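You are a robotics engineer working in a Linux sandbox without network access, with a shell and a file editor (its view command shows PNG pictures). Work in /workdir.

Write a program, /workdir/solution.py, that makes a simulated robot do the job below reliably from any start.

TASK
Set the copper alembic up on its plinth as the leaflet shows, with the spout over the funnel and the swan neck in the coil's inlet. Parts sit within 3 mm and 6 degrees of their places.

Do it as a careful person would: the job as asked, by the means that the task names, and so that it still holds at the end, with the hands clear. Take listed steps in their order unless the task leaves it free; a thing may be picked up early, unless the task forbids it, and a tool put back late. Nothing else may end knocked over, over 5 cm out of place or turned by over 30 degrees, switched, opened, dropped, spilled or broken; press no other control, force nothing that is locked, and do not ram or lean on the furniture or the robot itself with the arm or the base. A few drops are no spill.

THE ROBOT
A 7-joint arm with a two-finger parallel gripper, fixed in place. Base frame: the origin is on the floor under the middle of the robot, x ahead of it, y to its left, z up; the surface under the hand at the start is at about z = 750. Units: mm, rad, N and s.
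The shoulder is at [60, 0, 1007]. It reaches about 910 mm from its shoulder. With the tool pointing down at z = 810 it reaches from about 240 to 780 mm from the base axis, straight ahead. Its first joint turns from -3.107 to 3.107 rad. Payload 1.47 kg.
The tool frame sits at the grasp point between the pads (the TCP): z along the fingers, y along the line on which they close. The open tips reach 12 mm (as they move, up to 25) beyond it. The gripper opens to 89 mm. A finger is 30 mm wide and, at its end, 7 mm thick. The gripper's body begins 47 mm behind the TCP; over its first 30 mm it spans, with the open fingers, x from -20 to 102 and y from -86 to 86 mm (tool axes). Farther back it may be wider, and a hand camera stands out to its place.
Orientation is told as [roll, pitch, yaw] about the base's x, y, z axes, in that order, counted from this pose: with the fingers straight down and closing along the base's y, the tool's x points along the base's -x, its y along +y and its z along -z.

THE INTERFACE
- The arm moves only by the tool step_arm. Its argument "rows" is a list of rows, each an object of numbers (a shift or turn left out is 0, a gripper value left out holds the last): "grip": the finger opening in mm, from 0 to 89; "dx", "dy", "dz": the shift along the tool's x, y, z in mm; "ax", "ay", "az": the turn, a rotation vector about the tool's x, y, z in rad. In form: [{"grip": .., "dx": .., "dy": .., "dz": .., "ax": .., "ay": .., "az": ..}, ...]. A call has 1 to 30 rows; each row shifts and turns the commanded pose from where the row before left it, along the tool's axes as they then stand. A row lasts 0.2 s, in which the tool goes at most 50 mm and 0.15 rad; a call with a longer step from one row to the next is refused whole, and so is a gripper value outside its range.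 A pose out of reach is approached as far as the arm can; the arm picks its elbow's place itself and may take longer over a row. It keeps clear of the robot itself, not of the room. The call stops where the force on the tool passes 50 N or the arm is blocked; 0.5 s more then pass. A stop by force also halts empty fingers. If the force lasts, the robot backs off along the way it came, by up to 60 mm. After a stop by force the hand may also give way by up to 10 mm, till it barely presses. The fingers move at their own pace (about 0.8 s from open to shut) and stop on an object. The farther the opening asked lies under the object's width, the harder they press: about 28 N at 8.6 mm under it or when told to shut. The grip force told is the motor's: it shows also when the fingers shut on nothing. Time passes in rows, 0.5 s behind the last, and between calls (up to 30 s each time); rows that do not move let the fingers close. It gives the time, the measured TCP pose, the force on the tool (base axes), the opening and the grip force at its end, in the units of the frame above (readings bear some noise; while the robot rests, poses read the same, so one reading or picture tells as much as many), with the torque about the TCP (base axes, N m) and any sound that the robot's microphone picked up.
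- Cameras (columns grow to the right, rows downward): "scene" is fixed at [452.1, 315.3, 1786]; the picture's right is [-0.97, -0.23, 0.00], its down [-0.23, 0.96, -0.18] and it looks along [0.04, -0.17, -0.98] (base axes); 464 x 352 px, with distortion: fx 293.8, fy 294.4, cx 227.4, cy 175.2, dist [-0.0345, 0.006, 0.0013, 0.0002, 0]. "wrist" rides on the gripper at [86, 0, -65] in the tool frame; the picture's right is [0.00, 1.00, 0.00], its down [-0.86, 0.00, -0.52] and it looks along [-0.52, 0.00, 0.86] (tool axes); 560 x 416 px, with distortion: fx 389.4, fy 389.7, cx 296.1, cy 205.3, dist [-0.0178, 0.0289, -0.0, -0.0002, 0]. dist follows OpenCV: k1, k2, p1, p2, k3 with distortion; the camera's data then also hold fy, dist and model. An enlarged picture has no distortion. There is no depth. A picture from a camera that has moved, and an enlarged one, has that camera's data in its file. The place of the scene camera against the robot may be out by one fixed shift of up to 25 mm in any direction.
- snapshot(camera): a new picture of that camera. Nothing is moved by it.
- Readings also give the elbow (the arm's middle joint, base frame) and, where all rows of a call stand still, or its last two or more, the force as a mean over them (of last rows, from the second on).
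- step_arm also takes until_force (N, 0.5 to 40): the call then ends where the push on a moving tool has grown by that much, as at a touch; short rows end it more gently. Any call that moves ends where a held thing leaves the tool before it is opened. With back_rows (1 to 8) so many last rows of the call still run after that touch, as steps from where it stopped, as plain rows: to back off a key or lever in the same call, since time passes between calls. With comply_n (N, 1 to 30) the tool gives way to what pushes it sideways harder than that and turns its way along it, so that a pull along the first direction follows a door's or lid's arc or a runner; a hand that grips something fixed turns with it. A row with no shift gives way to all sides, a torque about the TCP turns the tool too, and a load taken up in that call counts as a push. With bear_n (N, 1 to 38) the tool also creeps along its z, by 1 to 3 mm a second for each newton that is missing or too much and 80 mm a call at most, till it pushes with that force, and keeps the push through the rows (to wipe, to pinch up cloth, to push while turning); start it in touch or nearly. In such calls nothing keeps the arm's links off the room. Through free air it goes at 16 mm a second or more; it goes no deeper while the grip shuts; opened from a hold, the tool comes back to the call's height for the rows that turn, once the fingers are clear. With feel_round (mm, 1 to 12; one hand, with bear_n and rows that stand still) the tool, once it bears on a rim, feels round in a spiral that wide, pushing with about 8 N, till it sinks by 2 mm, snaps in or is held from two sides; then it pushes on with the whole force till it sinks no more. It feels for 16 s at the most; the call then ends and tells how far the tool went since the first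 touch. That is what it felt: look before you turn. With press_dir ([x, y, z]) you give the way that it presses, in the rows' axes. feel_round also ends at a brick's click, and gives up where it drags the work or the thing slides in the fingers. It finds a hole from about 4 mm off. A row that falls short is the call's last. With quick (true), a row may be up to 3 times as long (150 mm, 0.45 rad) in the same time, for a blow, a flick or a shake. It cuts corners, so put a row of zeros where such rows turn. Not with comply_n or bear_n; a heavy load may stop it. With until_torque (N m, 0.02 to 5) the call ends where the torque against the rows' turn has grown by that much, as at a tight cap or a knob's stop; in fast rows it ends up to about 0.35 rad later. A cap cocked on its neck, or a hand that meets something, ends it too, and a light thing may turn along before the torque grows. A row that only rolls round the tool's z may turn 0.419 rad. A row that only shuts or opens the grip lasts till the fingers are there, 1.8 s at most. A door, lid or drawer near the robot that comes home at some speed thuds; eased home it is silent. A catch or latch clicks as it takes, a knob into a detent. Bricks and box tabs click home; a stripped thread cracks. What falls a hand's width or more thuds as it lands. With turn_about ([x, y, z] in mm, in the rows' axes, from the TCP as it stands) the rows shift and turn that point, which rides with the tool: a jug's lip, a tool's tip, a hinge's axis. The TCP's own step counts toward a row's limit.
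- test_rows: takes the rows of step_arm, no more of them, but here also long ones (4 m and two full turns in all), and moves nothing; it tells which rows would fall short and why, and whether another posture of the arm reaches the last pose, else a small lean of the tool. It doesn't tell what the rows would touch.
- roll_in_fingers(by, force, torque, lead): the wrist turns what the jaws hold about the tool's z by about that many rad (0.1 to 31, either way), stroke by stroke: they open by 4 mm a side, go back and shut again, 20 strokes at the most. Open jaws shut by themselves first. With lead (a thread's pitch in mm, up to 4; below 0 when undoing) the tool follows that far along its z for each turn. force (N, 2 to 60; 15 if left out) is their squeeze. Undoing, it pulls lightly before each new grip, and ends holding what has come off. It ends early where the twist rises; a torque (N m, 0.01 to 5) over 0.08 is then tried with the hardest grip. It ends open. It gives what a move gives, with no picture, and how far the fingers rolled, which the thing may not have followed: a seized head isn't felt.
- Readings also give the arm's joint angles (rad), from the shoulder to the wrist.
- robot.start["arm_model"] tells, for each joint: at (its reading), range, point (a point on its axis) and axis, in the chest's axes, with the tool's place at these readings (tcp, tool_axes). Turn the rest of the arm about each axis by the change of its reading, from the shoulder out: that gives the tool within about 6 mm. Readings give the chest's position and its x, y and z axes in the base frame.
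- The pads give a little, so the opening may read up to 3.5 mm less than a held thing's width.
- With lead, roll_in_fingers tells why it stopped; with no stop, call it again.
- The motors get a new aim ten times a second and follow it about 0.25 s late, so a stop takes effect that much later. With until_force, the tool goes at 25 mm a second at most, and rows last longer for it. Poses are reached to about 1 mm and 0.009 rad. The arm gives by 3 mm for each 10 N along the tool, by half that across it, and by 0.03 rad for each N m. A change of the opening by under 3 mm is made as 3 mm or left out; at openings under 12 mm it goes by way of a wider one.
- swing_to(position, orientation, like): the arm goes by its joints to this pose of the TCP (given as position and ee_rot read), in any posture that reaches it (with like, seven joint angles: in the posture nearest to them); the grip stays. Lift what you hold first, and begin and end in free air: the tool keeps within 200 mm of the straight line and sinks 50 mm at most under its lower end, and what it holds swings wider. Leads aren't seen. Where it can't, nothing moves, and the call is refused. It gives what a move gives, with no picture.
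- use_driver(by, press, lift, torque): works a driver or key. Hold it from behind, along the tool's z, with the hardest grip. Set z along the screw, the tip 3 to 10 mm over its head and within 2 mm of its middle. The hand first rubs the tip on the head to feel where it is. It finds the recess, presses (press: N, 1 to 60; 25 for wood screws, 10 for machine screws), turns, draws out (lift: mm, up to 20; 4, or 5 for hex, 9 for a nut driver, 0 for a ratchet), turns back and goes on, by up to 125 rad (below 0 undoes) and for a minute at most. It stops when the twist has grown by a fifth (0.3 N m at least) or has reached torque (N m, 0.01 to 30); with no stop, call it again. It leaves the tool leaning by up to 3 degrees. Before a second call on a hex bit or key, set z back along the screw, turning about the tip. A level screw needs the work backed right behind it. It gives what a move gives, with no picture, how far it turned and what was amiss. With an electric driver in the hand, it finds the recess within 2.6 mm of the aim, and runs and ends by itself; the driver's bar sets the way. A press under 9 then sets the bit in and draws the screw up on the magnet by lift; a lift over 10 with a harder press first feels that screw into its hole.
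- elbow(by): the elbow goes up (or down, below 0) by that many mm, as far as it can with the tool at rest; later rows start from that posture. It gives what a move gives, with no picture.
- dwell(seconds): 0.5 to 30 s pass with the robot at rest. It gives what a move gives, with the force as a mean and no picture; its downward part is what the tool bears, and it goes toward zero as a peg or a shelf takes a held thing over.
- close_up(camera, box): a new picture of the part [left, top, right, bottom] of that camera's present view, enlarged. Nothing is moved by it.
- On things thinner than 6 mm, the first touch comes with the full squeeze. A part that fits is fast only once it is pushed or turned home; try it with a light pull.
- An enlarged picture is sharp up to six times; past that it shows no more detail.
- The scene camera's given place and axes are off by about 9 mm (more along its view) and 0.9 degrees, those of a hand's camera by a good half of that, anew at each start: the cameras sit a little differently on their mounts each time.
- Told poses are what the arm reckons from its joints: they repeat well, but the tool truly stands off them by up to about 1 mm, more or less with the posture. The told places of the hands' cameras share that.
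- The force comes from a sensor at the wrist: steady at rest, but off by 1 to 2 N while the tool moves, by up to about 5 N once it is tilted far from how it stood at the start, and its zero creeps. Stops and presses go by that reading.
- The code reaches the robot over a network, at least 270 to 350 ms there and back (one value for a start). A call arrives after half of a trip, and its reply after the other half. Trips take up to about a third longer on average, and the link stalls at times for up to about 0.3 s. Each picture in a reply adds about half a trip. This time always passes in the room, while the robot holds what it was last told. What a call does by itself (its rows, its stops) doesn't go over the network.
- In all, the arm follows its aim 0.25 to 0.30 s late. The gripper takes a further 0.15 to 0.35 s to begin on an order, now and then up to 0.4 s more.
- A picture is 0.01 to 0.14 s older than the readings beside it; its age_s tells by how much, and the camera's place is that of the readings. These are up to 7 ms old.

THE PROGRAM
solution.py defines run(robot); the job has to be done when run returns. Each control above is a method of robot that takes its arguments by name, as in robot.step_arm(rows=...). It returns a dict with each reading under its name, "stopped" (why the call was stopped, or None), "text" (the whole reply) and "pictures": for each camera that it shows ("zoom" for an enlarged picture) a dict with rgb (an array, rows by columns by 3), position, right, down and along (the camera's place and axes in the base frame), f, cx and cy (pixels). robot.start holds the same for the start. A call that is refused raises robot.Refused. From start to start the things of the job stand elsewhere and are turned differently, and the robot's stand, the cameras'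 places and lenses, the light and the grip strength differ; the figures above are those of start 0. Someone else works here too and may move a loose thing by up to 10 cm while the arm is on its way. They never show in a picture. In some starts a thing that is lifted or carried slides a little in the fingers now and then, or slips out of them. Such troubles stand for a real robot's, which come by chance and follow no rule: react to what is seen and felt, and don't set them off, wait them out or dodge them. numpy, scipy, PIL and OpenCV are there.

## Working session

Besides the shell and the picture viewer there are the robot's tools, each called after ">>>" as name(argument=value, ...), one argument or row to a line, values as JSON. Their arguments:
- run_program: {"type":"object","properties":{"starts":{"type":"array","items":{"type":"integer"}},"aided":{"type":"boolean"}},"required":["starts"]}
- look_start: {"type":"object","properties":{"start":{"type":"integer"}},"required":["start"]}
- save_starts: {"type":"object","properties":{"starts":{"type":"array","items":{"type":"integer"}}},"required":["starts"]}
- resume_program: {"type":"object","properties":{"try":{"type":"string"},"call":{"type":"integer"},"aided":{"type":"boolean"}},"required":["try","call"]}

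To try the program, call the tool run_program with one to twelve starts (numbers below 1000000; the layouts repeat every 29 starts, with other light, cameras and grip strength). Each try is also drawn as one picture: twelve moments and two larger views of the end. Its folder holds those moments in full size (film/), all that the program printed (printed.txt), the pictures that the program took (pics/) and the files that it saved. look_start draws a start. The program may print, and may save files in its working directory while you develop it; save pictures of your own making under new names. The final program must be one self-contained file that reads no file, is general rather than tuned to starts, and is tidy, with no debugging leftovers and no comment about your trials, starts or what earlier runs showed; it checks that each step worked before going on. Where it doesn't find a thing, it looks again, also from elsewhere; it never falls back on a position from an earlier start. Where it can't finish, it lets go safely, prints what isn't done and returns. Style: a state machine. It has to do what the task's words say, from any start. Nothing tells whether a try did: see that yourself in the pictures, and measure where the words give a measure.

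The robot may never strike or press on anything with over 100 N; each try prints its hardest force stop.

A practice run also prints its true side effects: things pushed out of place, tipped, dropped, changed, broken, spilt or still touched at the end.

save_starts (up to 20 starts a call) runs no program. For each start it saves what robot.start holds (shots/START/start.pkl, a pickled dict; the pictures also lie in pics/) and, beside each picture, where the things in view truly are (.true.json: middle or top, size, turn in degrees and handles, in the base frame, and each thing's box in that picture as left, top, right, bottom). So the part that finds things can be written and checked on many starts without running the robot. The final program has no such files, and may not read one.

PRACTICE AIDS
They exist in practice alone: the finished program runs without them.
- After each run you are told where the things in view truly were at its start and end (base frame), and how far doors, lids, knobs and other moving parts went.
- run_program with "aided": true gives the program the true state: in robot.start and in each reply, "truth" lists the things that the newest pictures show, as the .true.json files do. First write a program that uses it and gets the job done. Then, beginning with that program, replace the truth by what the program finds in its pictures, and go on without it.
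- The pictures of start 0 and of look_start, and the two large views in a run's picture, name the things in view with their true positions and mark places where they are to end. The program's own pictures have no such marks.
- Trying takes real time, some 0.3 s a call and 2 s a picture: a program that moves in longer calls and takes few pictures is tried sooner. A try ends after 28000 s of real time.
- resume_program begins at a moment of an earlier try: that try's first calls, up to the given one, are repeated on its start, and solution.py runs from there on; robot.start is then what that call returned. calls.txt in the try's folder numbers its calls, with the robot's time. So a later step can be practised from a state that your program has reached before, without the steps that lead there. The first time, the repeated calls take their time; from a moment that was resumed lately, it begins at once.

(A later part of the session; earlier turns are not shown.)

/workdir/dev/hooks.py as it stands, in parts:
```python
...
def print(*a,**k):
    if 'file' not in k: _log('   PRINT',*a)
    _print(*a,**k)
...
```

View /workdir/runs/035_start1104/film.png

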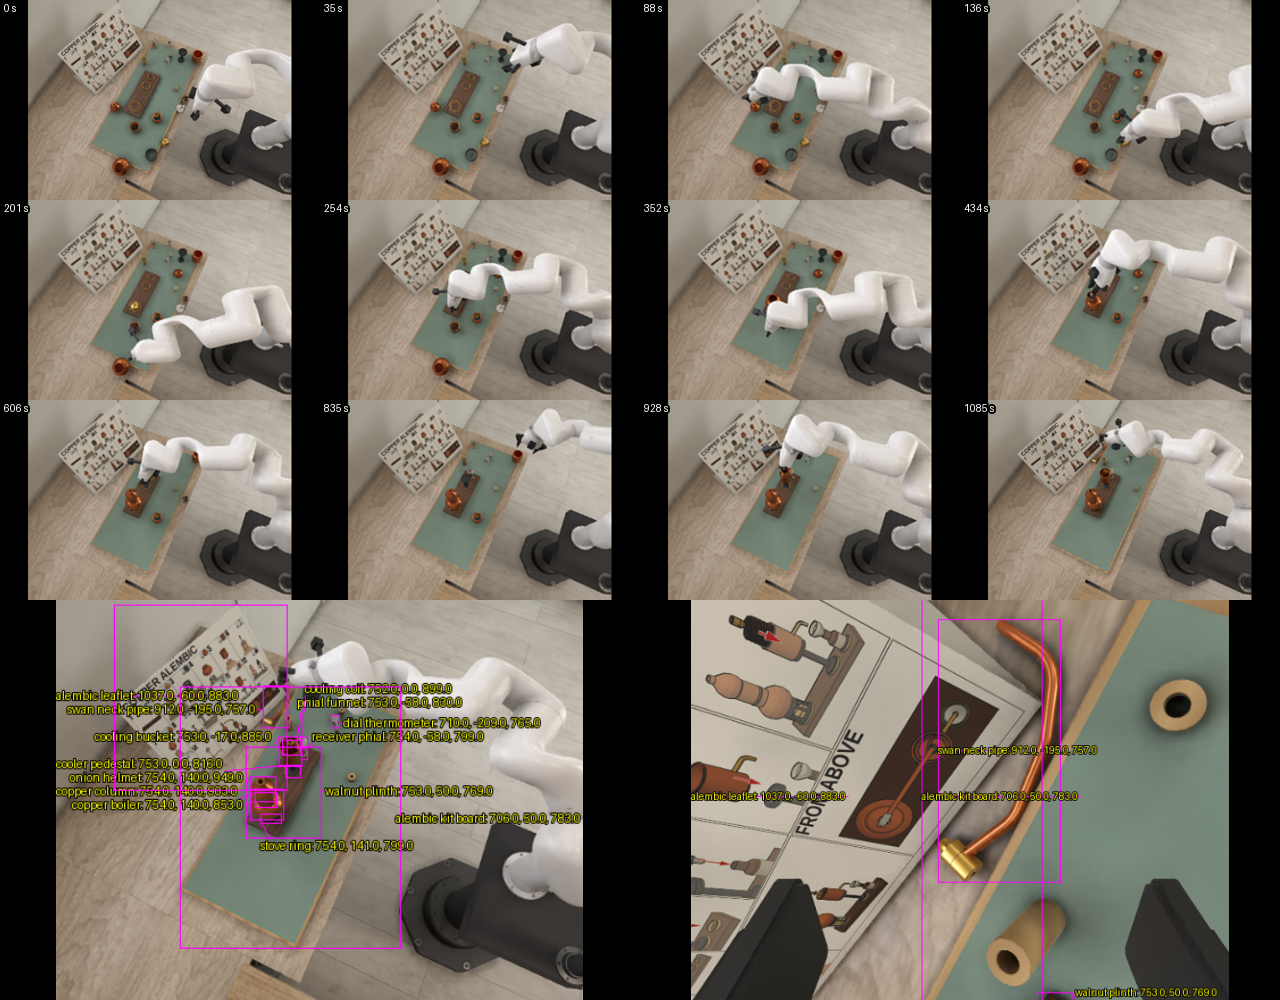

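View /workdir/runs/035_start1103/film.png

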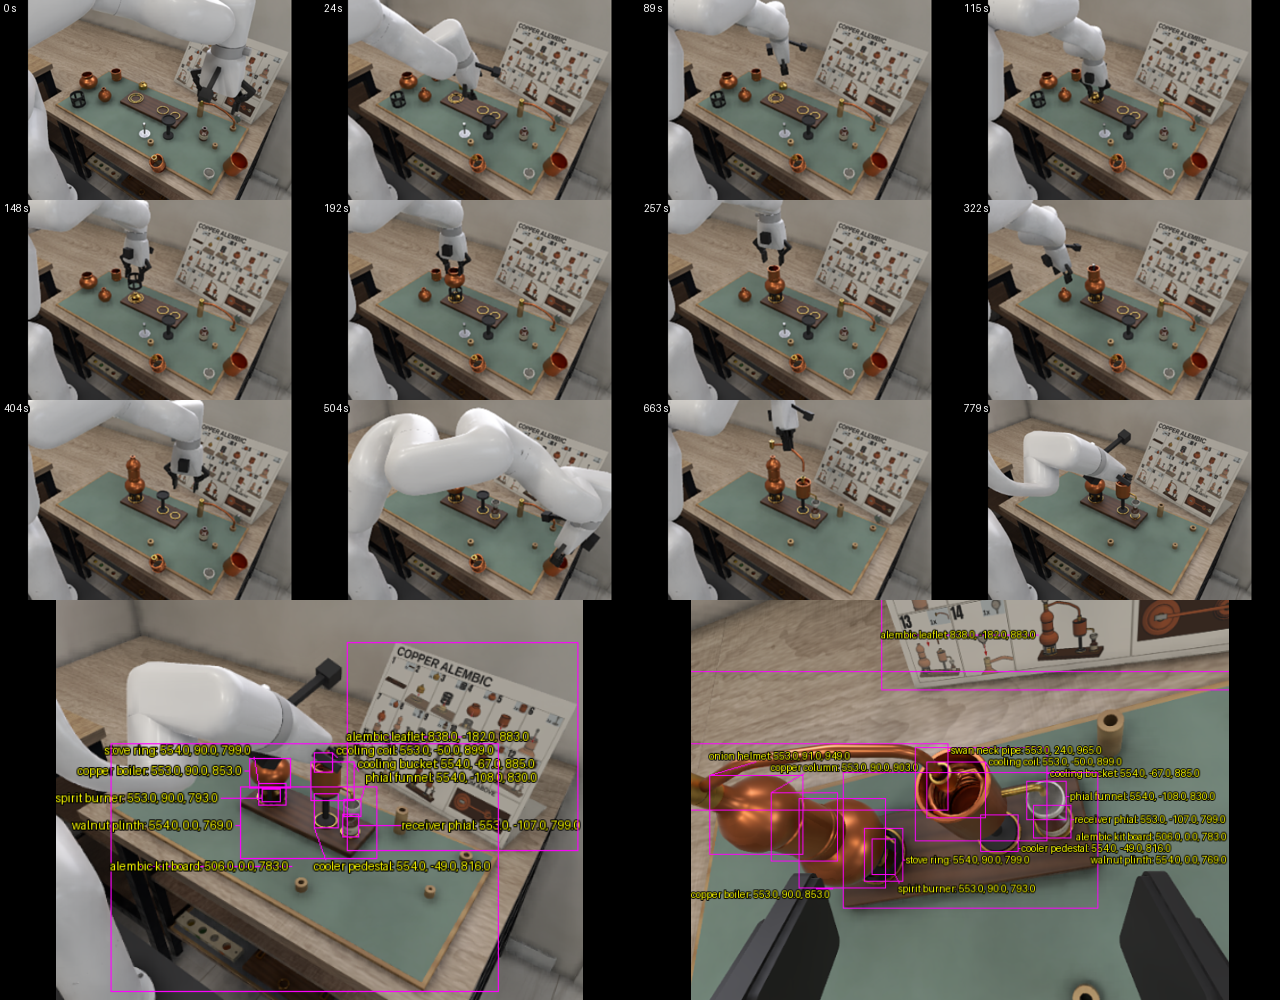

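```bash
cd /workdir; ls src dev; wc -l src/*
```

```text
dev:
B0.pkl
B1.pkl
S0.pkl
ba.py
ba0.py
build.py
carries.pkl
colours.pkl
dl.sh
drops.py
ed.py
env.py
hooks.py
inhand.py
inject.py
layouts.pkl
layouts.py
lib0.py
models0.py
models1.py
mont.py
mounts.pkl
rect.py
ref.pkl
ref.py
sheet.py
show.py
stitch.py
sum.sh
t1.py
t2.py
t3.py
t4.py
t_burner.py
t_dbg.py
t_fallen.py
t_find.py
t_group.py
t_hidden.py
t_own.py
t_own2.py
t_plan.py
t_probes.py
t_resurvey.py
t_roll.py
t_route.py
t_sc.py
t_slips.py
t_spot.py
t_z.py
t_z2.py
tf.sh
tools.py
x1.py
x10.py
x11.py
x2.py
x20.py
x21.py
x22.py
x23.py
x3.py
x4.py
x5.py
x6.py
x7.py
x8.py
x9.py
zoom.py

src:
a_geometry.py
b_solids.py
c_kit.py
d_fitting.py
e_robot.py
f_space.py
g_arm.py
h_board.py
i_survey.py
j_planning.py
k_scene.py
l_skills.py
m_job.py
   102 src/a_geometry.py
   219 src/b_solids.py
   163 src/c_kit.py
   241 src/d_fitting.py
   109 src/e_robot.py
   154 src/f_space.py
   116 src/g_arm.py
    50 src/h_board.py
   262 src/i_survey.py
   188 src/j_planning.py
   181 src/k_scene.py
   260 src/l_skills.py
   298 src/m_job.py
  2343 total
```

```bash
cd /workdir; cat src/j_planning.py src/k_scene.py
```

```text
# ------------------------------------------------------------ planning grasps

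BACK_OFF, LIFT, SLACK, GROUND_ROOM, TRANSFER_COST = 42.0, 25.0, 12.0, 0.7, 2.5
PAD_DEPTHS, PAD_ASIDES = (0, 2.7, 6, 9, 13, 18), (0, -6, 6, -11, 11)


def blindness(part, tool, width):
    """How little the hand's camera would show of the worst slide of a part between the pads."""
    eye = apply(tool, CAMERA[:3, 3])
    rows = part.shape.edges(eye, 3.0)
    points = apply(inverse(tool), rows[:, :3])
    sight = apply(inverse(CAMERA), points)
    shown = (np.abs(sight[:, :2]) < sight[:, 2:] * (0.65, 0.5)).all(1) & ~hand(width).hides(points, CAMERA[:3, 3])
    across = unit(np.cross(rows[:, 3:6], rows[:, :3] - eye)) @ tool[:3, :3]
    slopes = np.c_[across[:, [0, 2]], np.cross(points, across)[:, 1] / part.shape.radius]
    if any(part.play):
        rolls = np.cross(unit(part.grips[0].line), rows[:, :3] - part.grips[0].middle) @ tool[:3, :3]
        slopes = np.c_[slopes, (rolls * across).sum(1) / (4 * part.shape.radius)]
    edge_on = part.flat * max(0, 1 - abs(eye[1]) / 40)
    return 0.3 / (0.3 + np.linalg.eigvalsh(slopes[shown].T @ slopes[shown])[0]) + 0.6 * edge_on


class Holds:
    """Ways to hold a part: tool poses in its frame, with their widths and costs.

    Holds that differ only by a small shift are of one kind.
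    """

    def __init__(self, part, ways, least_room=2.0):
        self.part, self.least_room, self.sure = part, least_room, set()
        self.tools, self.widths, self.costs, kinds = map(np.array, zip(*sorted(ways, key=lambda way: way[2])))
        _, self.typical, self.kinds = np.unique(kinds, axis=0, return_index=True, return_inverse=True)

    def confirm(self, k):
        """Reckon a hold's cost with the part's whole shape; tell whether that was done before."""
        if k in self.sure:
            return True
        self.sure.add(k)
        points, width = apply(inverse(self.tools[k]), self.part.shape.fine_skin), self.widths[k]
        if not hand(width + 1.5).room(points) or any(hand(width + SLACK).room(points + back * Z) < 3.5
                                                     for back in (0, 12, 24, 36)):
            self.costs[k] = np.inf
        else:
            self.costs[k] += blindness(self.part, self.tools[k], width)
        return False


@cache
def all_holds(name, spare):
    """A part's holds; those with a long line of contact in the middle of the pads cost least."""
    part, ways = PARTS[name], []
    for number, grip in enumerate(grip for grip in part.grips if spare or not grip.spare):
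        line, across, tip = unit(grip.line), unit(grip.across), fingertip(grip.width)
        contact = grip.middle + np.outer(np.linspace(-grip.half, grip.half, 41), line)
        square = pose(grip.middle, np.c_[np.cross(line, across), across, -line])
        turns = spins(grip.sides, line, grip.middle)[:ROUND // part.folds]
        for (k, lean), depth, aside in itertools.product(enumerate(spins(36, Y)), PAD_DEPTHS, PAD_ASIDES):
            tool = square @ lean @ shift(aside, 0, depth - tip)
            x, _, z = apply(inverse(tool), contact).T
            length = 2 * grip.half * np.mean((np.abs(x) < 13.5) & (z < tip - 1.5) & (z > tip - 30))
            if length > 3:
                cost = grip.cost + 5 / min(length, 16) + 0.015 * abs(aside) + 0.01 * abs(depth - 9)
                ways += [(spun, grip.width, cost + 0.4 * (1 + spun[2, 2]), (number, k, m))
                         for m, spun in enumerate(turns @ tool)]
    return Holds(part, ways)


def squeeze(room):
    """The cost of working with little room."""
    return 3 / np.clip(room, 0.1, 12)


class Rest:
    """A pose at which a part rests, and what each hold costs there: a guess at first, till it is confirmed.

    The part fits sink mm deep into what bears it, and is free rise mm above its rest.
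    From an unsteady rest it sinks into a final one when it is let go.
    """

    def __init__(self, holds, place, space, sink=0.0, rise=0.0, final=None):
        self.holds, self.sink, self.rise, self.final = holds, sink, rise, final or self
        self.places, self.sure, self.wide = holds.part.alike(place), set(), space
        tools = self.places @ holds.tools[holds.typical, None]
        strains, which = np.full(tools.shape[:2], np.inf), tools[..., 2, 2] < 0.1
        strains[which] = self.strain(tools[which], -0.1)[0]
        lowest = np.array([(hand(width + SLACK).corners @ spun[:, 2, :3].T).min(0)
                           for width, spun in zip(holds.widths[holds.typical], tools)])
        skin = apply(place, holds.part.shape.skin)
        ground = (skin[:, 2] - space.above_ground(skin)).min()
        room = holds.tools[:, :, 3] @ self.places[:, 2].T + lowest[holds.kinds] - ground
        self.costs = np.where(room > GROUND_ROOM, strains[holds.kinds] + squeeze(room), np.inf)
        self.best, self.risk = self.costs.min(1), 1.5 * np.linalg.norm(turn_between(place, self.final.places[0]))

    @cached_property
    def space(self):
        return self.wide.around(apply(self.places[0], self.holds.part.grips[0].middle))

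    def stations(self, tool):
        """The tool at the part, backed off from it, and with the part lifted."""
        return np.stack([tool, tool @ shift(0, 0, -BACK_OFF), raised(tool, self.rise + LIFT)], -3)

    def strain(self, tools, least):
        """What it costs the arm to work at tool poses, and where its joints are then."""
        joints, room, links = solve_arm(self.stations(tools))
        room = room.reshape(-1, 3).min(1)
        strain = np.maximum(0, 0.5 - room) + np.abs(joints[::3, [4, 6]]) @ (0.15, 0.05)
        return np.where(room > least, strain, np.inf), links

    def spun(self, k):
        """Of the poses that are all the same to the part, the best for a hold."""
        return self.places[self.costs[k].argmin()]

    def cost(self, tool, width):
        """What a tool pose costs, with all that stands round it."""
        there, back, up = self.stations(tool)
        least, space, room = self.holds.least_room, self.space, np.inf
        for station, gap, spare in ((there, width + SLACK, 0), (there, width, 0), (back, width + SLACK, 4),
                                    (up, width, 2), ((there + back) / 2, width + SLACK, 0)):
            room = min(room, space.hand_room(station, gap) - spare)
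            if room <= least:
                return np.inf
        strain, links = self.strain(tool, 0.03)
        room = min(room, min(map(space.arm_room, links)) - 5)
        ground = space.above_ground(apply(there, np.r_[hand(width).corners[:8], hand(width + SLACK).corners])).min()
        if room <= least or ground <= GROUND_ROOM:
            return np.inf
        return strain[0] + squeeze(ground) + squeeze(room) - squeeze(np.inf)

    def confirm(self, k):
        """Reckon a hold's cost with all that stands round it; tell whether that was done before."""
        at = k, self.costs[k].argmin()
        if at in self.sure:
            return True
        self.sure.add(at)
        self.costs[at] = self.cost(self.spun(k) @ self.holds.tools[k], self.holds.widths[k])
        self.best[k] = self.costs[k].min()
        return False


@dataclass
class Transfer:
    """The first move of a plan: a hold, the part's pose before and after, and the whole plan's cost."""
    hold: np.ndarray
    width: float
    source: np.ndarray
    lift: float
    target: np.ndarray
    goal: Rest
    cost: float


def first_transfer(rests, direct=True):
    """The first step of the best way to bring a part from the first rest to the second, by way of any others."""
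    holds = rests[0].holds

    def through(a, b):
        return TRANSFER_COST + holds.costs + rests[a].final.best + rests[b].best + rests[b].risk

    def measure(a, b):
        while True:
            costs = through(a, b)
            k = costs.argmin()
            if costs[k] == np.inf or (holds.confirm(k) and rests[a].final.confirm(k) and rests[b].confirm(k)):
                chosen[a, b] = k
                return costs[k]

    chosen, nodes = {}, range(len(rests))
    lengths = np.array([[through(a, b).min() for b in nodes] for a in nodes])
    if not direct:
        lengths[0, 1] = np.inf
    way = shortest_way(lengths, measure)
    if not way:
        return None
    k, goal = chosen[way[0]], rests[way[0][1]]
    source = rests[0].places[0]
    spin = inverse(source) @ rests[0].spun(k)
    return Transfer(spin @ holds.tools[k], holds.widths[k], source, rests[0].rise + LIFT,
                    goal.spun(k) @ inverse(spin), goal, sum(lengths[pair] for pair in way))


def cheapest(rests):
    """The rest at which a part is best put down with its only hold, or None."""
    while rests:
        rest = min(rests, key=lambda option: option.best[0] + option.risk)
        if rest.best[0] == np.inf:
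            return None
        if rest.confirm(0):
            return rest
# ------------------------------------------------------------------ the scene

HOLDER_DEPTH, PLAY, EASY_COST = 12.0, 0.3, 6.0
SEAT_LIMITS = np.array([3.0, 2.2, 0.08])
FORMER, STAGE, ANYHOW = range(3)


def rocked(shape, place):
    """The turn in which a shape comes to rest on level ground, rocking on while its middle sinks."""
    skin, turned = shape.fine_skin - shape.centroid, pose(axes=place[:3, :3])
    corners = skin[ConvexHull(skin).vertices]
    for step in (0.06, 0.02, 0.005):
        rocks = np.array([np.eye(4), *(turn(step * spun[:3, 0]) for spun in spins(24))])
        while k := np.argmax((corners @ (rocks @ turned)[:, 2, :3].T).min(0) + 0.6 * step * (np.arange(25) == 0)):
            turned = rocks[k] @ turned
    return turned


def tipped(shape):
    """Turns about the rim of a round shape's foot from which it safely falls back upright."""
    foot = shape.skin[shape.skin[:, 2] < 0.3, 0].max()
    angle = 0.55 * np.arctan2(foot, 1.1 * shape.centroid[2])
    return [turn(angle * spun[:3, 1], foot * spun[:3, 0]) for spun in spins(8)]


def nearest_alike(part, seat, place):
    """Of the poses in which a part looks as it does on its seat, the nearest to a given one."""
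    return max(part.alike(seat), key=lambda alike: (alike * place)[:3, :3].sum())


def misfit(part, place, seat):
    """How far a part stands from a seat: sideways, in height and in angle."""
    away = apply(place, part.shape.middle) - apply(seat, part.shape.middle)
    angle = (angle_between(place[:3, 2], seat[:3, 2]) if part.folds == ROUND
             else np.linalg.norm(turn_between(place, nearest_alike(part, seat, place))))
    return np.hypot(*away[:2]), abs(away[2]), angle


class Scene:
    """Where the board, the plinth, the leaflet and the parts were last seen."""

    def __init__(self, board, plinth):
        self.board, self.plinth, self.leaflet, self.places = board, plinth, None, {}
        self.seatings = Counter()

    def seat(self, part):
        return self.plinth @ part.seat

    def fits(self, part, lenience):
        return (part.name in self.places
                and (misfit(part, self.places[part.name], self.seat(part)) < lenience * SEAT_LIMITS).all())

    def seated(self, part):
        """Whether a part is on its seat, or so nearly that taking it up again would not help."""
        return (self.fits(part, 1.5 if self.seatings[part.name] > 1 else 1) or self.fits(part, 3)
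                and any(part.name in other.bearers and self.fits(other, 2) for other in PARTS.values()))

    def near_seat(self, part, place):
        return np.less(misfit(part, place, self.seat(part))[:2], (12, part.sink + 12)).all()

    def to_do(self):
        return [part for part in PARTS.values() if not self.seated(part)]

    def things(self, without=None):
        """(shape, pose) pairs: the leaflet, the plinth, the holders, and then the parts."""
        leaflet = (UNSEEN, self.board) if self.leaflet is None else (LEAFLET, self.leaflet)
        return [leaflet, (PLINTH, self.plinth), (HOLDERS, self.board),
                *((PARTS[name].shape, place) for name, place in self.places.items() if PARTS[name] is not without)]

    def space(self, without=None):
        return Space(self.board, self.things(without))

    def register(self, views, without):
        """Move the plinth and all that is on it to where the pictures show it and the seated parts."""
        things = [(PLINTH, self.plinth), *((part.shape, self.places[part.name]) for part in PARTS.values()
                                           if part is not without and self.seated(part))]
        motion = fit_group(views, things, self.seat(without)[:3, 3], self.things(without)[3:])[0]
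        self.places.update({name: motion @ place for name, place in self.places.items()
                            if self.near_seat(PARTS[name], place)})
        self.plinth = motion @ self.plinth

    def borne(self, part):
        """The motion that takes a part's seat to where its bearers stand, less what their play can make up."""
        wanted, found = [], []
        for bearer in map(PARTS.get, part.bearers):
            mouth = bearer.shape.skin[:, 2].max() * Z
            wanted.append(apply(self.seat(bearer), mouth))
            away = (apply(self.places[bearer.name], mouth) - wanted[-1]) * (1, 1, 0)
            found.append(wanted[-1] + unit(away) * max(0, np.linalg.norm(away) - PLAY))
        motion = pose(found[0] - wanted[0]) if found else np.eye(4)
        if len(found) > 1:
            motion = motion @ turn(aligning(*((b - a) * (1, 1, 0) for a, b in (wanted, found))), wanted[0])
            motion = pose((found[1] - apply(motion, wanted[1])) * (0.25, 0.25, 0)) @ motion
        return motion

    def when_due(self, part):
        """The scene as it will be when it is a part's turn."""
        later = copy.deepcopy(self)
        for earlier in itertools.takewhile(lambda other: other is not part, self.to_do()):
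            later.places[earlier.name] = self.seat(earlier)
        return later

    def source(self, holds):
        part, place = holds.part, self.places[holds.part.name]
        rise = part.sink + part.covers if self.near_seat(part, place) else HOLDER_DEPTH
        return Rest(holds, place, self.space(part), rise=rise)

    def destination(self, holds):
        part = holds.part
        return Rest(holds, self.seat(part), self.space(part), part.sink, part.sink + part.covers)

    def free_spots(self, part, space, count):
        """Roomy spots on the mat, within easy reach and not far from a part."""
        spots = ground_grid(self.board, (-300, -150), (300, 70), 15, MAT_Z).reshape(-1, 3)
        room = cKDTree(space.cloud[len(space.rim):, :2]).query(spots[:, :2])[0] - min(part.shape.radius, 50)
        far = (0.12 * np.abs(np.hypot(*spots[:, :2].T) - 480)
               + 0.04 * np.linalg.norm(spots - self.places[part.name][:3, 3], axis=1))
        merit = np.where(room > 12, np.minimum(room, 70) - far, -np.inf)
        for _ in range(count):
            if merit.max() > -np.inf:
                best = spots[merit.argmax()]
                merit[np.linalg.norm(spots - best, axis=1) < 120] = -np.inf
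                yield best

    def stages(self, holds, space, anyhow=False):
        """Rests at which a part can be put down to be taken in another way; anyhow: on the mat, even if it topples."""
        def laid(spot, turned, final=None):
            return Rest(holds, settled(self.board, part.shape, pose(spot - apply(turned, part.shape.middle)) @ turned),
                        space, final=final)

        part, rests = holds.part, []
        now = pose(axes=self.places[part.name][:3, :3])
        sides = [(lying, steady) for lying, apt in ((now, now[2, 2] > -0.8), (turn(-1.65 * Y), now[2, 2] < -0.3))
                 if apt and (steady := rocked(part.shape, lying))[2, 2] < 0.8]
        for spot in self.free_spots(part, space, 2):
            upright = [laid(spot, spun) for spun in spins(1 if part.folds > 1 else 8) if part.stands or anyhow]
            rests += upright
            rests += [laid(spot, spun @ lying, laid(spot, spun @ steady))
                      for lying, steady in sides for spun in spins(8)]
            rests += [Rest(holds, settled(self.board, part.shape, rest.places[0] @ tip), space, final=rest)
                      for rest in upright if sides and part.folds > 1 for tip in tipped(part.shape)]
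        if not anyhow:
            rests += [Rest(holds, self.board @ seat, space, HOLDER_DEPTH, HOLDER_DEPTH) for seat in part.holder]
        return [rest for rest in rests if space.load_room(part.shape, raised(rest.places[0], rest.rise + 6)) > 4]

    def plan(self, part):
        """The next transfer that brings a part towards its seat, or None."""
        for spare in (False, True):
            holds = all_holds(part.name, spare)
            ends = [self.source(holds), self.destination(holds)]
            transfer = first_transfer(ends)
            if transfer is None or transfer.cost > EASY_COST:
                transfer = first_transfer(ends + self.stages(holds, self.space(part)))
            if transfer:
                return transfer

    def blocker(self, part):
        """A loose part without which a part could be taken, or None."""
        for other in self.to_do():
            if other is not part and other.name in self.places:
                cleared = copy.deepcopy(self)
                apart = np.linalg.norm((cleared.places.pop(other.name) - self.places[part.name])[:3, 3])
                if apart < 170 and cleared.plan(part):
                    return other

    def plan_ahead(self, part):
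        """A transfer that puts a part aside now, to where it can be reached when it is due, or None."""
        holds, later = all_holds(part.name, False), self.when_due(part)
        space = Space(self.board, self.things(part) + later.things(part))
        return first_transfer([self.source(holds), later.destination(holds), *self.stages(holds, space)], direct=False)

    def landing(self, part, transfer, hold, resort):
        """A transfer for a part that is in the hand, or None.

        From a given resort on, it tries the former target, then the stages, and at last the bare mat.
        """
        holds, space = Holds(part, [(hold, transfer.width, 0.0, (0,))], least_room=1.0), self.space(part)
        former = Rest(holds, transfer.target, space, transfer.goal.sink, transfer.goal.rise)
        goal = (resort <= FORMER and cheapest([former]) or resort <= STAGE and cheapest(self.stages(holds, space))
                or cheapest(self.stages(holds, space, anyhow=True)))
        return goal and replace(transfer, hold=hold, target=goal.spun(0), goal=goal)
```

```bash
cd /workdir && cat src/m_job.py
```

```text
# ---------------------------------------------------------- the state machine

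MAX_ATTEMPTS, MAX_SETBACKS, TIME_LIMIT = 20, 8, 3000.0
TABLE_SPOTS = (560, 80), (520, -220), (420, 380), (380, 0)
BOARD_SPOTS = (-300, -160), (-100, -160), (100, -160), (300, -160), (300, 80), (100, 80), (-100, 80), (-300, 80)
RIM_SPOTS = (-380, 220), (-130, 250), (420, 60), (420, -220), (150, -270), (-150, -270), (-400, -60)
AROUND = np.array([(-60, -60, 0), (60, -60, 0), (60, 60, 0), (-60, 60, 0)])
PROBES = [0 * X, *(1.4 * heading(k * np.pi / 3) for k in range(6)),
          *(2.5 * heading((k + 0.5) * np.pi / 3) for k in range(6))]


class Job(Skills):
    """Each state is a method that returns the next state, or None at the end.

    find_plinth, survey, then for each part: choose, inspect, grasp, carry, insert, release, check; at last review.
    A missing part leads to search, one that is hemmed in to make_room, and a failed step to recover or give_up.
    """

    def __init__(self, robot):
        super().__init__(robot)
        self.awkward = {}  # the costs of the parts that would be hard to reach once the still has grown
        self.early = False  # whether the part at hand is only being put aside
        self.shaken = False  # whether something may have fallen on the still

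    def run(self):
        state = self.find_plinth
        while state:
            try:
                state = state()
            except Exception as trouble:
                print(f"{state.__name__}: {trouble}")
                state = self.after_setback(state)
            if state and self.arm.reading["time_s"] > TIME_LIMIT:
                state = self.give_up
        amiss = [name for name, part in PARTS.items() if not (self.scene and self.scene.fits(part, 1.3))]
        print("Not on its seat: " + ", ".join(amiss) if amiss else "The alembic is set up.")

    def after_setback(self, state):
        """The state that follows one that has failed."""
        if state == self.give_up:
            return None
        if not self.attempt(("setbacks", self.part and self.part.name), MAX_SETBACKS):
            return self.give_up
        return self.recover if self.part else self.find_plinth

    def find_plinth(self):
        """Look over the table from high up till the plinth shows."""
        arm = self.arm
        if not self.attempt("plinth", 3):
            return self.give_up
        arm.glide(raised(arm.aim, 1220 - arm.aim[2, 3]), stride=45)
        for spot in TABLE_SPOTS:
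            arm.swing(vantages(np.array([*spot, TABLE_HEIGHT]), 600, 0.54, 0)[0])
            plinth = spot_plinth(arm.look())
            if plinth is not None:
                plinth = pose(plinth[:3, 3]) @ turn(np.arctan2(plinth[1, 0], plinth[0, 0]) * Z)
                self.scene = Scene(plinth, plinth)
                return self.survey
        raise Setback("the plinth is not to be seen")

    def survey(self):
        """Calibrate the camera on the plinth and the board, and find the leaflet and the parts."""
        scene, arm = self.scene, self.arm
        close = self.views_of([scene.plinth[:3, 3]], 270,
                              ((0.3, -2.2), (0.6, -1.2), (1.2, 0), (0, 0), (0.6, 1.2), (0.3, 2.2)))
        wide = self.board_views(BOARD_SPOTS)
        mount, board, plinth, fit = calibrate(close + wide, scene.plinth)
        if fit.support < 0.4:
            raise Setback("the board does not look as it should")
        arm.mount, scene.board, scene.plinth = mount, board, plinth
        for view in wide:
            view.pose = view.told @ mount
        self.mat = mat_tint(wide, board)
        scene.leaflet = Survey(wide, board, self.mat).leaflet()
        self.lost = dict.fromkeys(PARTS)
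        self.note(self.sightings(wide, scene.to_do()))
        for part in scene.to_do():
            if part.name in scene.places:
                transfer = scene.when_due(part).plan(part)
                if transfer is None or transfer.cost > EASY_COST:
                    self.awkward[part.name] = transfer.cost if transfer else np.inf
        return self.choose

    def choose(self):
        """Turn to the leaflet's next part, or to an awkward one that had better be put aside first."""
        to_do = self.scene.to_do()
        if not to_do:
            return self.review
        self.part, self.early = to_do[0], False
        if self.part.name not in self.scene.places:
            if self.attempts["searched", self.part.name] > 3:
                return self.give_up
            self.lost.setdefault(self.part.name)
        if self.lost:
            return self.search
        if self.shaken:
            return self.review
        for part in to_do[1:]:
            transfer = part.name in self.awkward and part.name in self.scene.places and self.scene.plan_ahead(part)
            if transfer and transfer.cost < self.awkward[part.name] - 1:
                self.part, self.early = part, True
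                break
        return self.inspect

    def search(self):
        """Look for the lost parts: round their last places, then over the board, then beyond its rim."""
        scene, strictness = self.scene, max(0.55, 0.88 - 0.12 * self.attempts["searched", self.part.name])
        for name, last in list(self.lost.items()):
            if last is not None and scene.space().over_plinth(last):
                self.note(self.perched(PARTS[name]))
            if last is not None and name in self.lost:
                views = self.views_of((*last[:2], TABLE_HEIGHT) + AROUND, 340)
                self.note(self.sightings(views, [PARTS[name]], strictness))
        views = []
        for spots in (BOARD_SPOTS, RIM_SPOTS):
            if self.lost:
                views += self.board_views(spots)
                self.note(self.sightings(views, scene.to_do(), strictness))
        self.attempts.update(("searched", name) for name in self.lost)
        self.lost.clear()
        return self.choose

    def inspect(self):
        """Measure the part from close by and, unless it is on its seat, plan its transfer."""
        scene, part = self.scene, self.part
        if not self.attempt(part.name, MAX_ATTEMPTS):
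            return self.give_up
        views = self.close_views(apply(scene.places[part.name], part.shape.middle))
        on_seat = scene.near_seat(part, scene.places[part.name])
        if on_seat:
            scene.register(views, part)
        guess = scene.places[part.name]
        place, fit = self.locate(views, part, guess)
        if not on_seat and (fit.support < SURE or part.name in self.doubtful):
            self.doubtful.discard(part.name)
            for seen in self.sightings(views, [part], 0.7):
                place, fit = best_fit([(place, fit), self.locate(views, part, seen.place)])
        if fit.support < least_support(part) or on_seat and self.stands_out(views, part, place) < ABSENT:
            self.dismiss(part)
            return self.choose
        scene.places[part.name] = place
        self.check_others(views, part)
        if self.lost or np.linalg.norm(apply(place, part.shape.middle) - apply(guess, part.shape.middle)) > 30:
            return self.choose
        if part.name == "thermometer":
            scene.places[part.name] = self.faced(views, part, place)
        if scene.seated(part):
            return self.choose
        self.transfer = scene.plan_ahead(part) if self.early else scene.plan(part)
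        return self.grasp if self.transfer else self.make_room

    def make_room(self):
        """Where a part cannot be reached, have what is in the way put aside, and look at the part anew."""
        part = self.part
        print(f"The {part.name} cannot be reached as it lies.")
        self.doubtful.add(part.name)
        self.awkward.pop(part.name, None)
        blocker = not self.early and self.scene.blocker(part)
        if blocker:
            self.awkward[blocker.name] = np.inf
        return self.choose if self.early or self.attempt(("reached", part.name), 3) else self.give_up

    def grasp(self):
        """Take a last look at the part, close the fingers on it and lift it."""
        arm, part, transfer = self.arm, self.part, self.transfer
        arm.grip(transfer.width + SLACK)
        self.travel(transfer.source @ transfer.hold @ BACK)
        views = [arm.look()]
        place, fit = self.refit(views, part, transfer.source, (1, 1, 0.5, 0.01, 0.01, 0.015), (2, 1, 0.5))
        self.check_others(views, part)
        if fit.support < least_support(part) - 0.05 or self.lost:
            raise Setback(f"things have changed round the {part.name}")
        tool = place @ transfer.hold
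        touched = arm.feel(tool @ shift(0, 0, -30), 7, 5) or arm.feel(tool, 7, 4)
        if touched and np.linalg.norm((arm.aim - tool)[:3, 3]) > 2:
            raise Setback(f"the hand met something at the {part.name}")
        arm.grip(0)
        if not -4.5 < arm.gap - transfer.width < 2:
            raise Setback(f"the {part.name} is not in the fingers")
        self.grasped, self.clearness = inverse(tool_of(arm.reading)) @ place, fit.support
        self.awkward.pop(part.name, None)
        self.attempts["held"] = 0
        arm.follow([self.scene.space(part).lift(tool, transfer.width, (part.shape, self.grasped), transfer.lift)], 18)
        self.look_at_load((1.0, 0.7, 1.0, 0.02, 0.03, 0.02))
        return self.carry

    def carry(self):
        """Bring the part over its target."""
        if self.has_slid():
            self.reroute(FORMER)
        hover = raised(self.transfer.target, self.transfer.goal.rise + LIFT)
        self.travel(hover @ inverse(self.grasped), (self.part.shape, self.grasped))
        return self.insert

    def insert(self):
        """Lower the part; where it meets a rim, lift it and try a little aside."""
        arm, part, goal = self.arm, self.part, self.transfer.goal
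        views = [self.look_at_load((0.8, 0.4, 0.8, 0.01, 0.025, 0.01))]
        if self.has_slid():
            return self.carry
        tool = self.apparent_target(views) @ inverse(self.grasped)
        arm.glide(raised(tool, goal.rise + 12), raised(tool, goal.sink + 8), stride=10)
        for aside in PROBES if goal.sink else PROBES[:1]:
            views = [views[0], self.look_at_load((0.4, 0.3, 0.4, 0.005, 0.01, 0.005))]
            if self.has_slid():
                arm.glide(raised(arm.aim, goal.rise + LIFT - goal.sink - 8))
                return self.carry
            target = self.apparent_target(views)
            tool = pose(aside) @ target @ inverse(self.grasped)
            arm.glide(raised(tool, goal.sink + 3))
            arm.trim(raised(tool, goal.sink + 3))
            if arm.creep(raised(tool, -3), 3) and 2 < (arm.aim - tool)[2, 3] < goal.sink - 3:
                arm.creep(raised(tool, -2), 6)
            self.look_at_load((0.4, 0.3, 0.4, 0.005, 0.01, 0.005), search=False)
            place = arm.aim @ self.grasped
            short, tilt = (place - target)[2, 3], angle_between(place[:3, 2], target[:3, 2])
            if goal.sink and short < min(6, goal.sink / 2) and tilt < 0.07:
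                self.centre(place)
                self.scene.places[part.name] = pose(target[:3, 3], place[:3, :3])
                return self.release
            if not goal.sink and short < 8:
                self.scene.places[part.name] = goal.final.places[0] @ inverse(goal.places[0]) @ place
                return self.release
            arm.glide(raised(arm.aim, goal.sink + 8 - short), stride=5)
        arm.glide(raised(arm.aim, goal.rise + LIFT - goal.sink - 8))
        raise Setback(f"the {part.name} does not go home")

    def release(self):
        """Open the fingers and draw them back."""
        self.arm.grip(self.transfer.width + SLACK)
        self.grasped = None
        self.arm.glide(self.arm.aim @ BACK, stride=8)
        return self.check

    def check(self):
        """See where the part has come to rest; on its seat it is inspected too, unless one picture makes all plain."""
        scene, part, views = self.scene, self.part, [self.arm.look()]
        if scene.near_seat(part, scene.places[part.name]):
            scene.seatings[part.name] += 1
            scene.register(views, part)
        scene.places[part.name], fit = self.refit(views, part, scene.places[part.name],
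                                                  (0.7, 0.7, 0.3, 0.005, 0.005, 0.02), (1.5, 0.8, 0.4))
        self.early = False
        return self.inspect if scene.seated(part) and (part.folds == 1 or fit.support < PLAIN) else self.choose

    def review(self):
        """Look the still over from the front, to see that what was seated still is."""
        scene, self.shaken = self.scene, False
        views = self.views_of(apply(scene.plinth, [(-70, 0, 170), (60, 0, 110)]), 290, ((1.5, 0),))
        bearing = set()
        for part in filter(scene.seated, reversed(PARTS.values())):
            fit = self.refit(views, part, scene.places[part.name], (1, 1, 0.5, 0.01, 0.01, 0.02), (2, 1, 0.6))[1]
            if part.name in bearing or (fit.length > 100 and fit.support > ABSENT):
                bearing.update(part.bearers)
            elif fit.length > 100 and self.attempt(("missed", part.name), 2):
                self.lose(part)
        return self.choose if scene.to_do() else None

    def recover(self):
        """Put down what is still held, or else free the hand; then take the part up afresh."""
        arm, scene, part = self.arm, self.scene, self.part
        arm.settle()
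        if self.holding():
            with suppress(Setback):
                self.clearness = 1.0
                self.look_at_load((1.5, 0.7, 1.5, 0.02, 0.04, 0.02))
                self.reroute(min(FORMER + self.attempts["held"], ANYHOW))
                self.attempts["held"] += 1
                return self.carry
            self.set_down()
        self.doubtful.add(part.name)
        if self.grasped is not None:
            scene.places[part.name], self.grasped = arm.aim @ self.grasped, None
            self.shaken = scene.space().over_plinth(scene.places[part.name][:3, 3])
            self.lose(part)
        elif part.name in scene.places and self.attempts["setbacks", part.name] % 3 == 0:
            self.dismiss(part)
        self.withdraw()
        return self.choose

    def give_up(self):
        """Let go of what is held, on something that bears it, and draw back."""
        if self.holding():
            self.set_down()
        if self.part:
            self.withdraw()

    def set_down(self):
        """Lower what is held by feel, on a free spot if one can be reached."""
        with suppress(Setback, self.robot.Refused):
            self.reroute(ANYHOW)
            self.carry()
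        if self.holding():
            self.arm.feel(raised(self.arm.aim, TABLE_HEIGHT - self.arm.aim[2, 3]), 3, 3)


def run(robot):
    Job(robot).run()
```

```bash
cd /workdir && python - <<'EOF'
import glob
from PIL import Image
fs=sorted(glob.glob('runs/035_start1103/pics/*_wrist.png'),key=lambda f:int(f.split('/')[-1].split('_')[0]))
print(fs[-6:])
ims=[Image.open(f).convert('RGB') for f in fs[-6:]]
W=Image.new('RGB',(560*3,416*2))
for i,im in enumerate(ims): W.paste(im,(560*(i%3),416*(i//3)))
W.save('view/a.png')
EOF
```

```text
['runs/035_start1103/pics/441_wrist.png', 'runs/035_start1103/pics/444_wrist.png', 'runs/035_start1103/pics/446_wrist.png', 'runs/035_start1103/pics/448_wrist.png', 'runs/035_start1103/pics/450_wrist.png', 'runs/035_start1103/pics/453_wrist.png']
```

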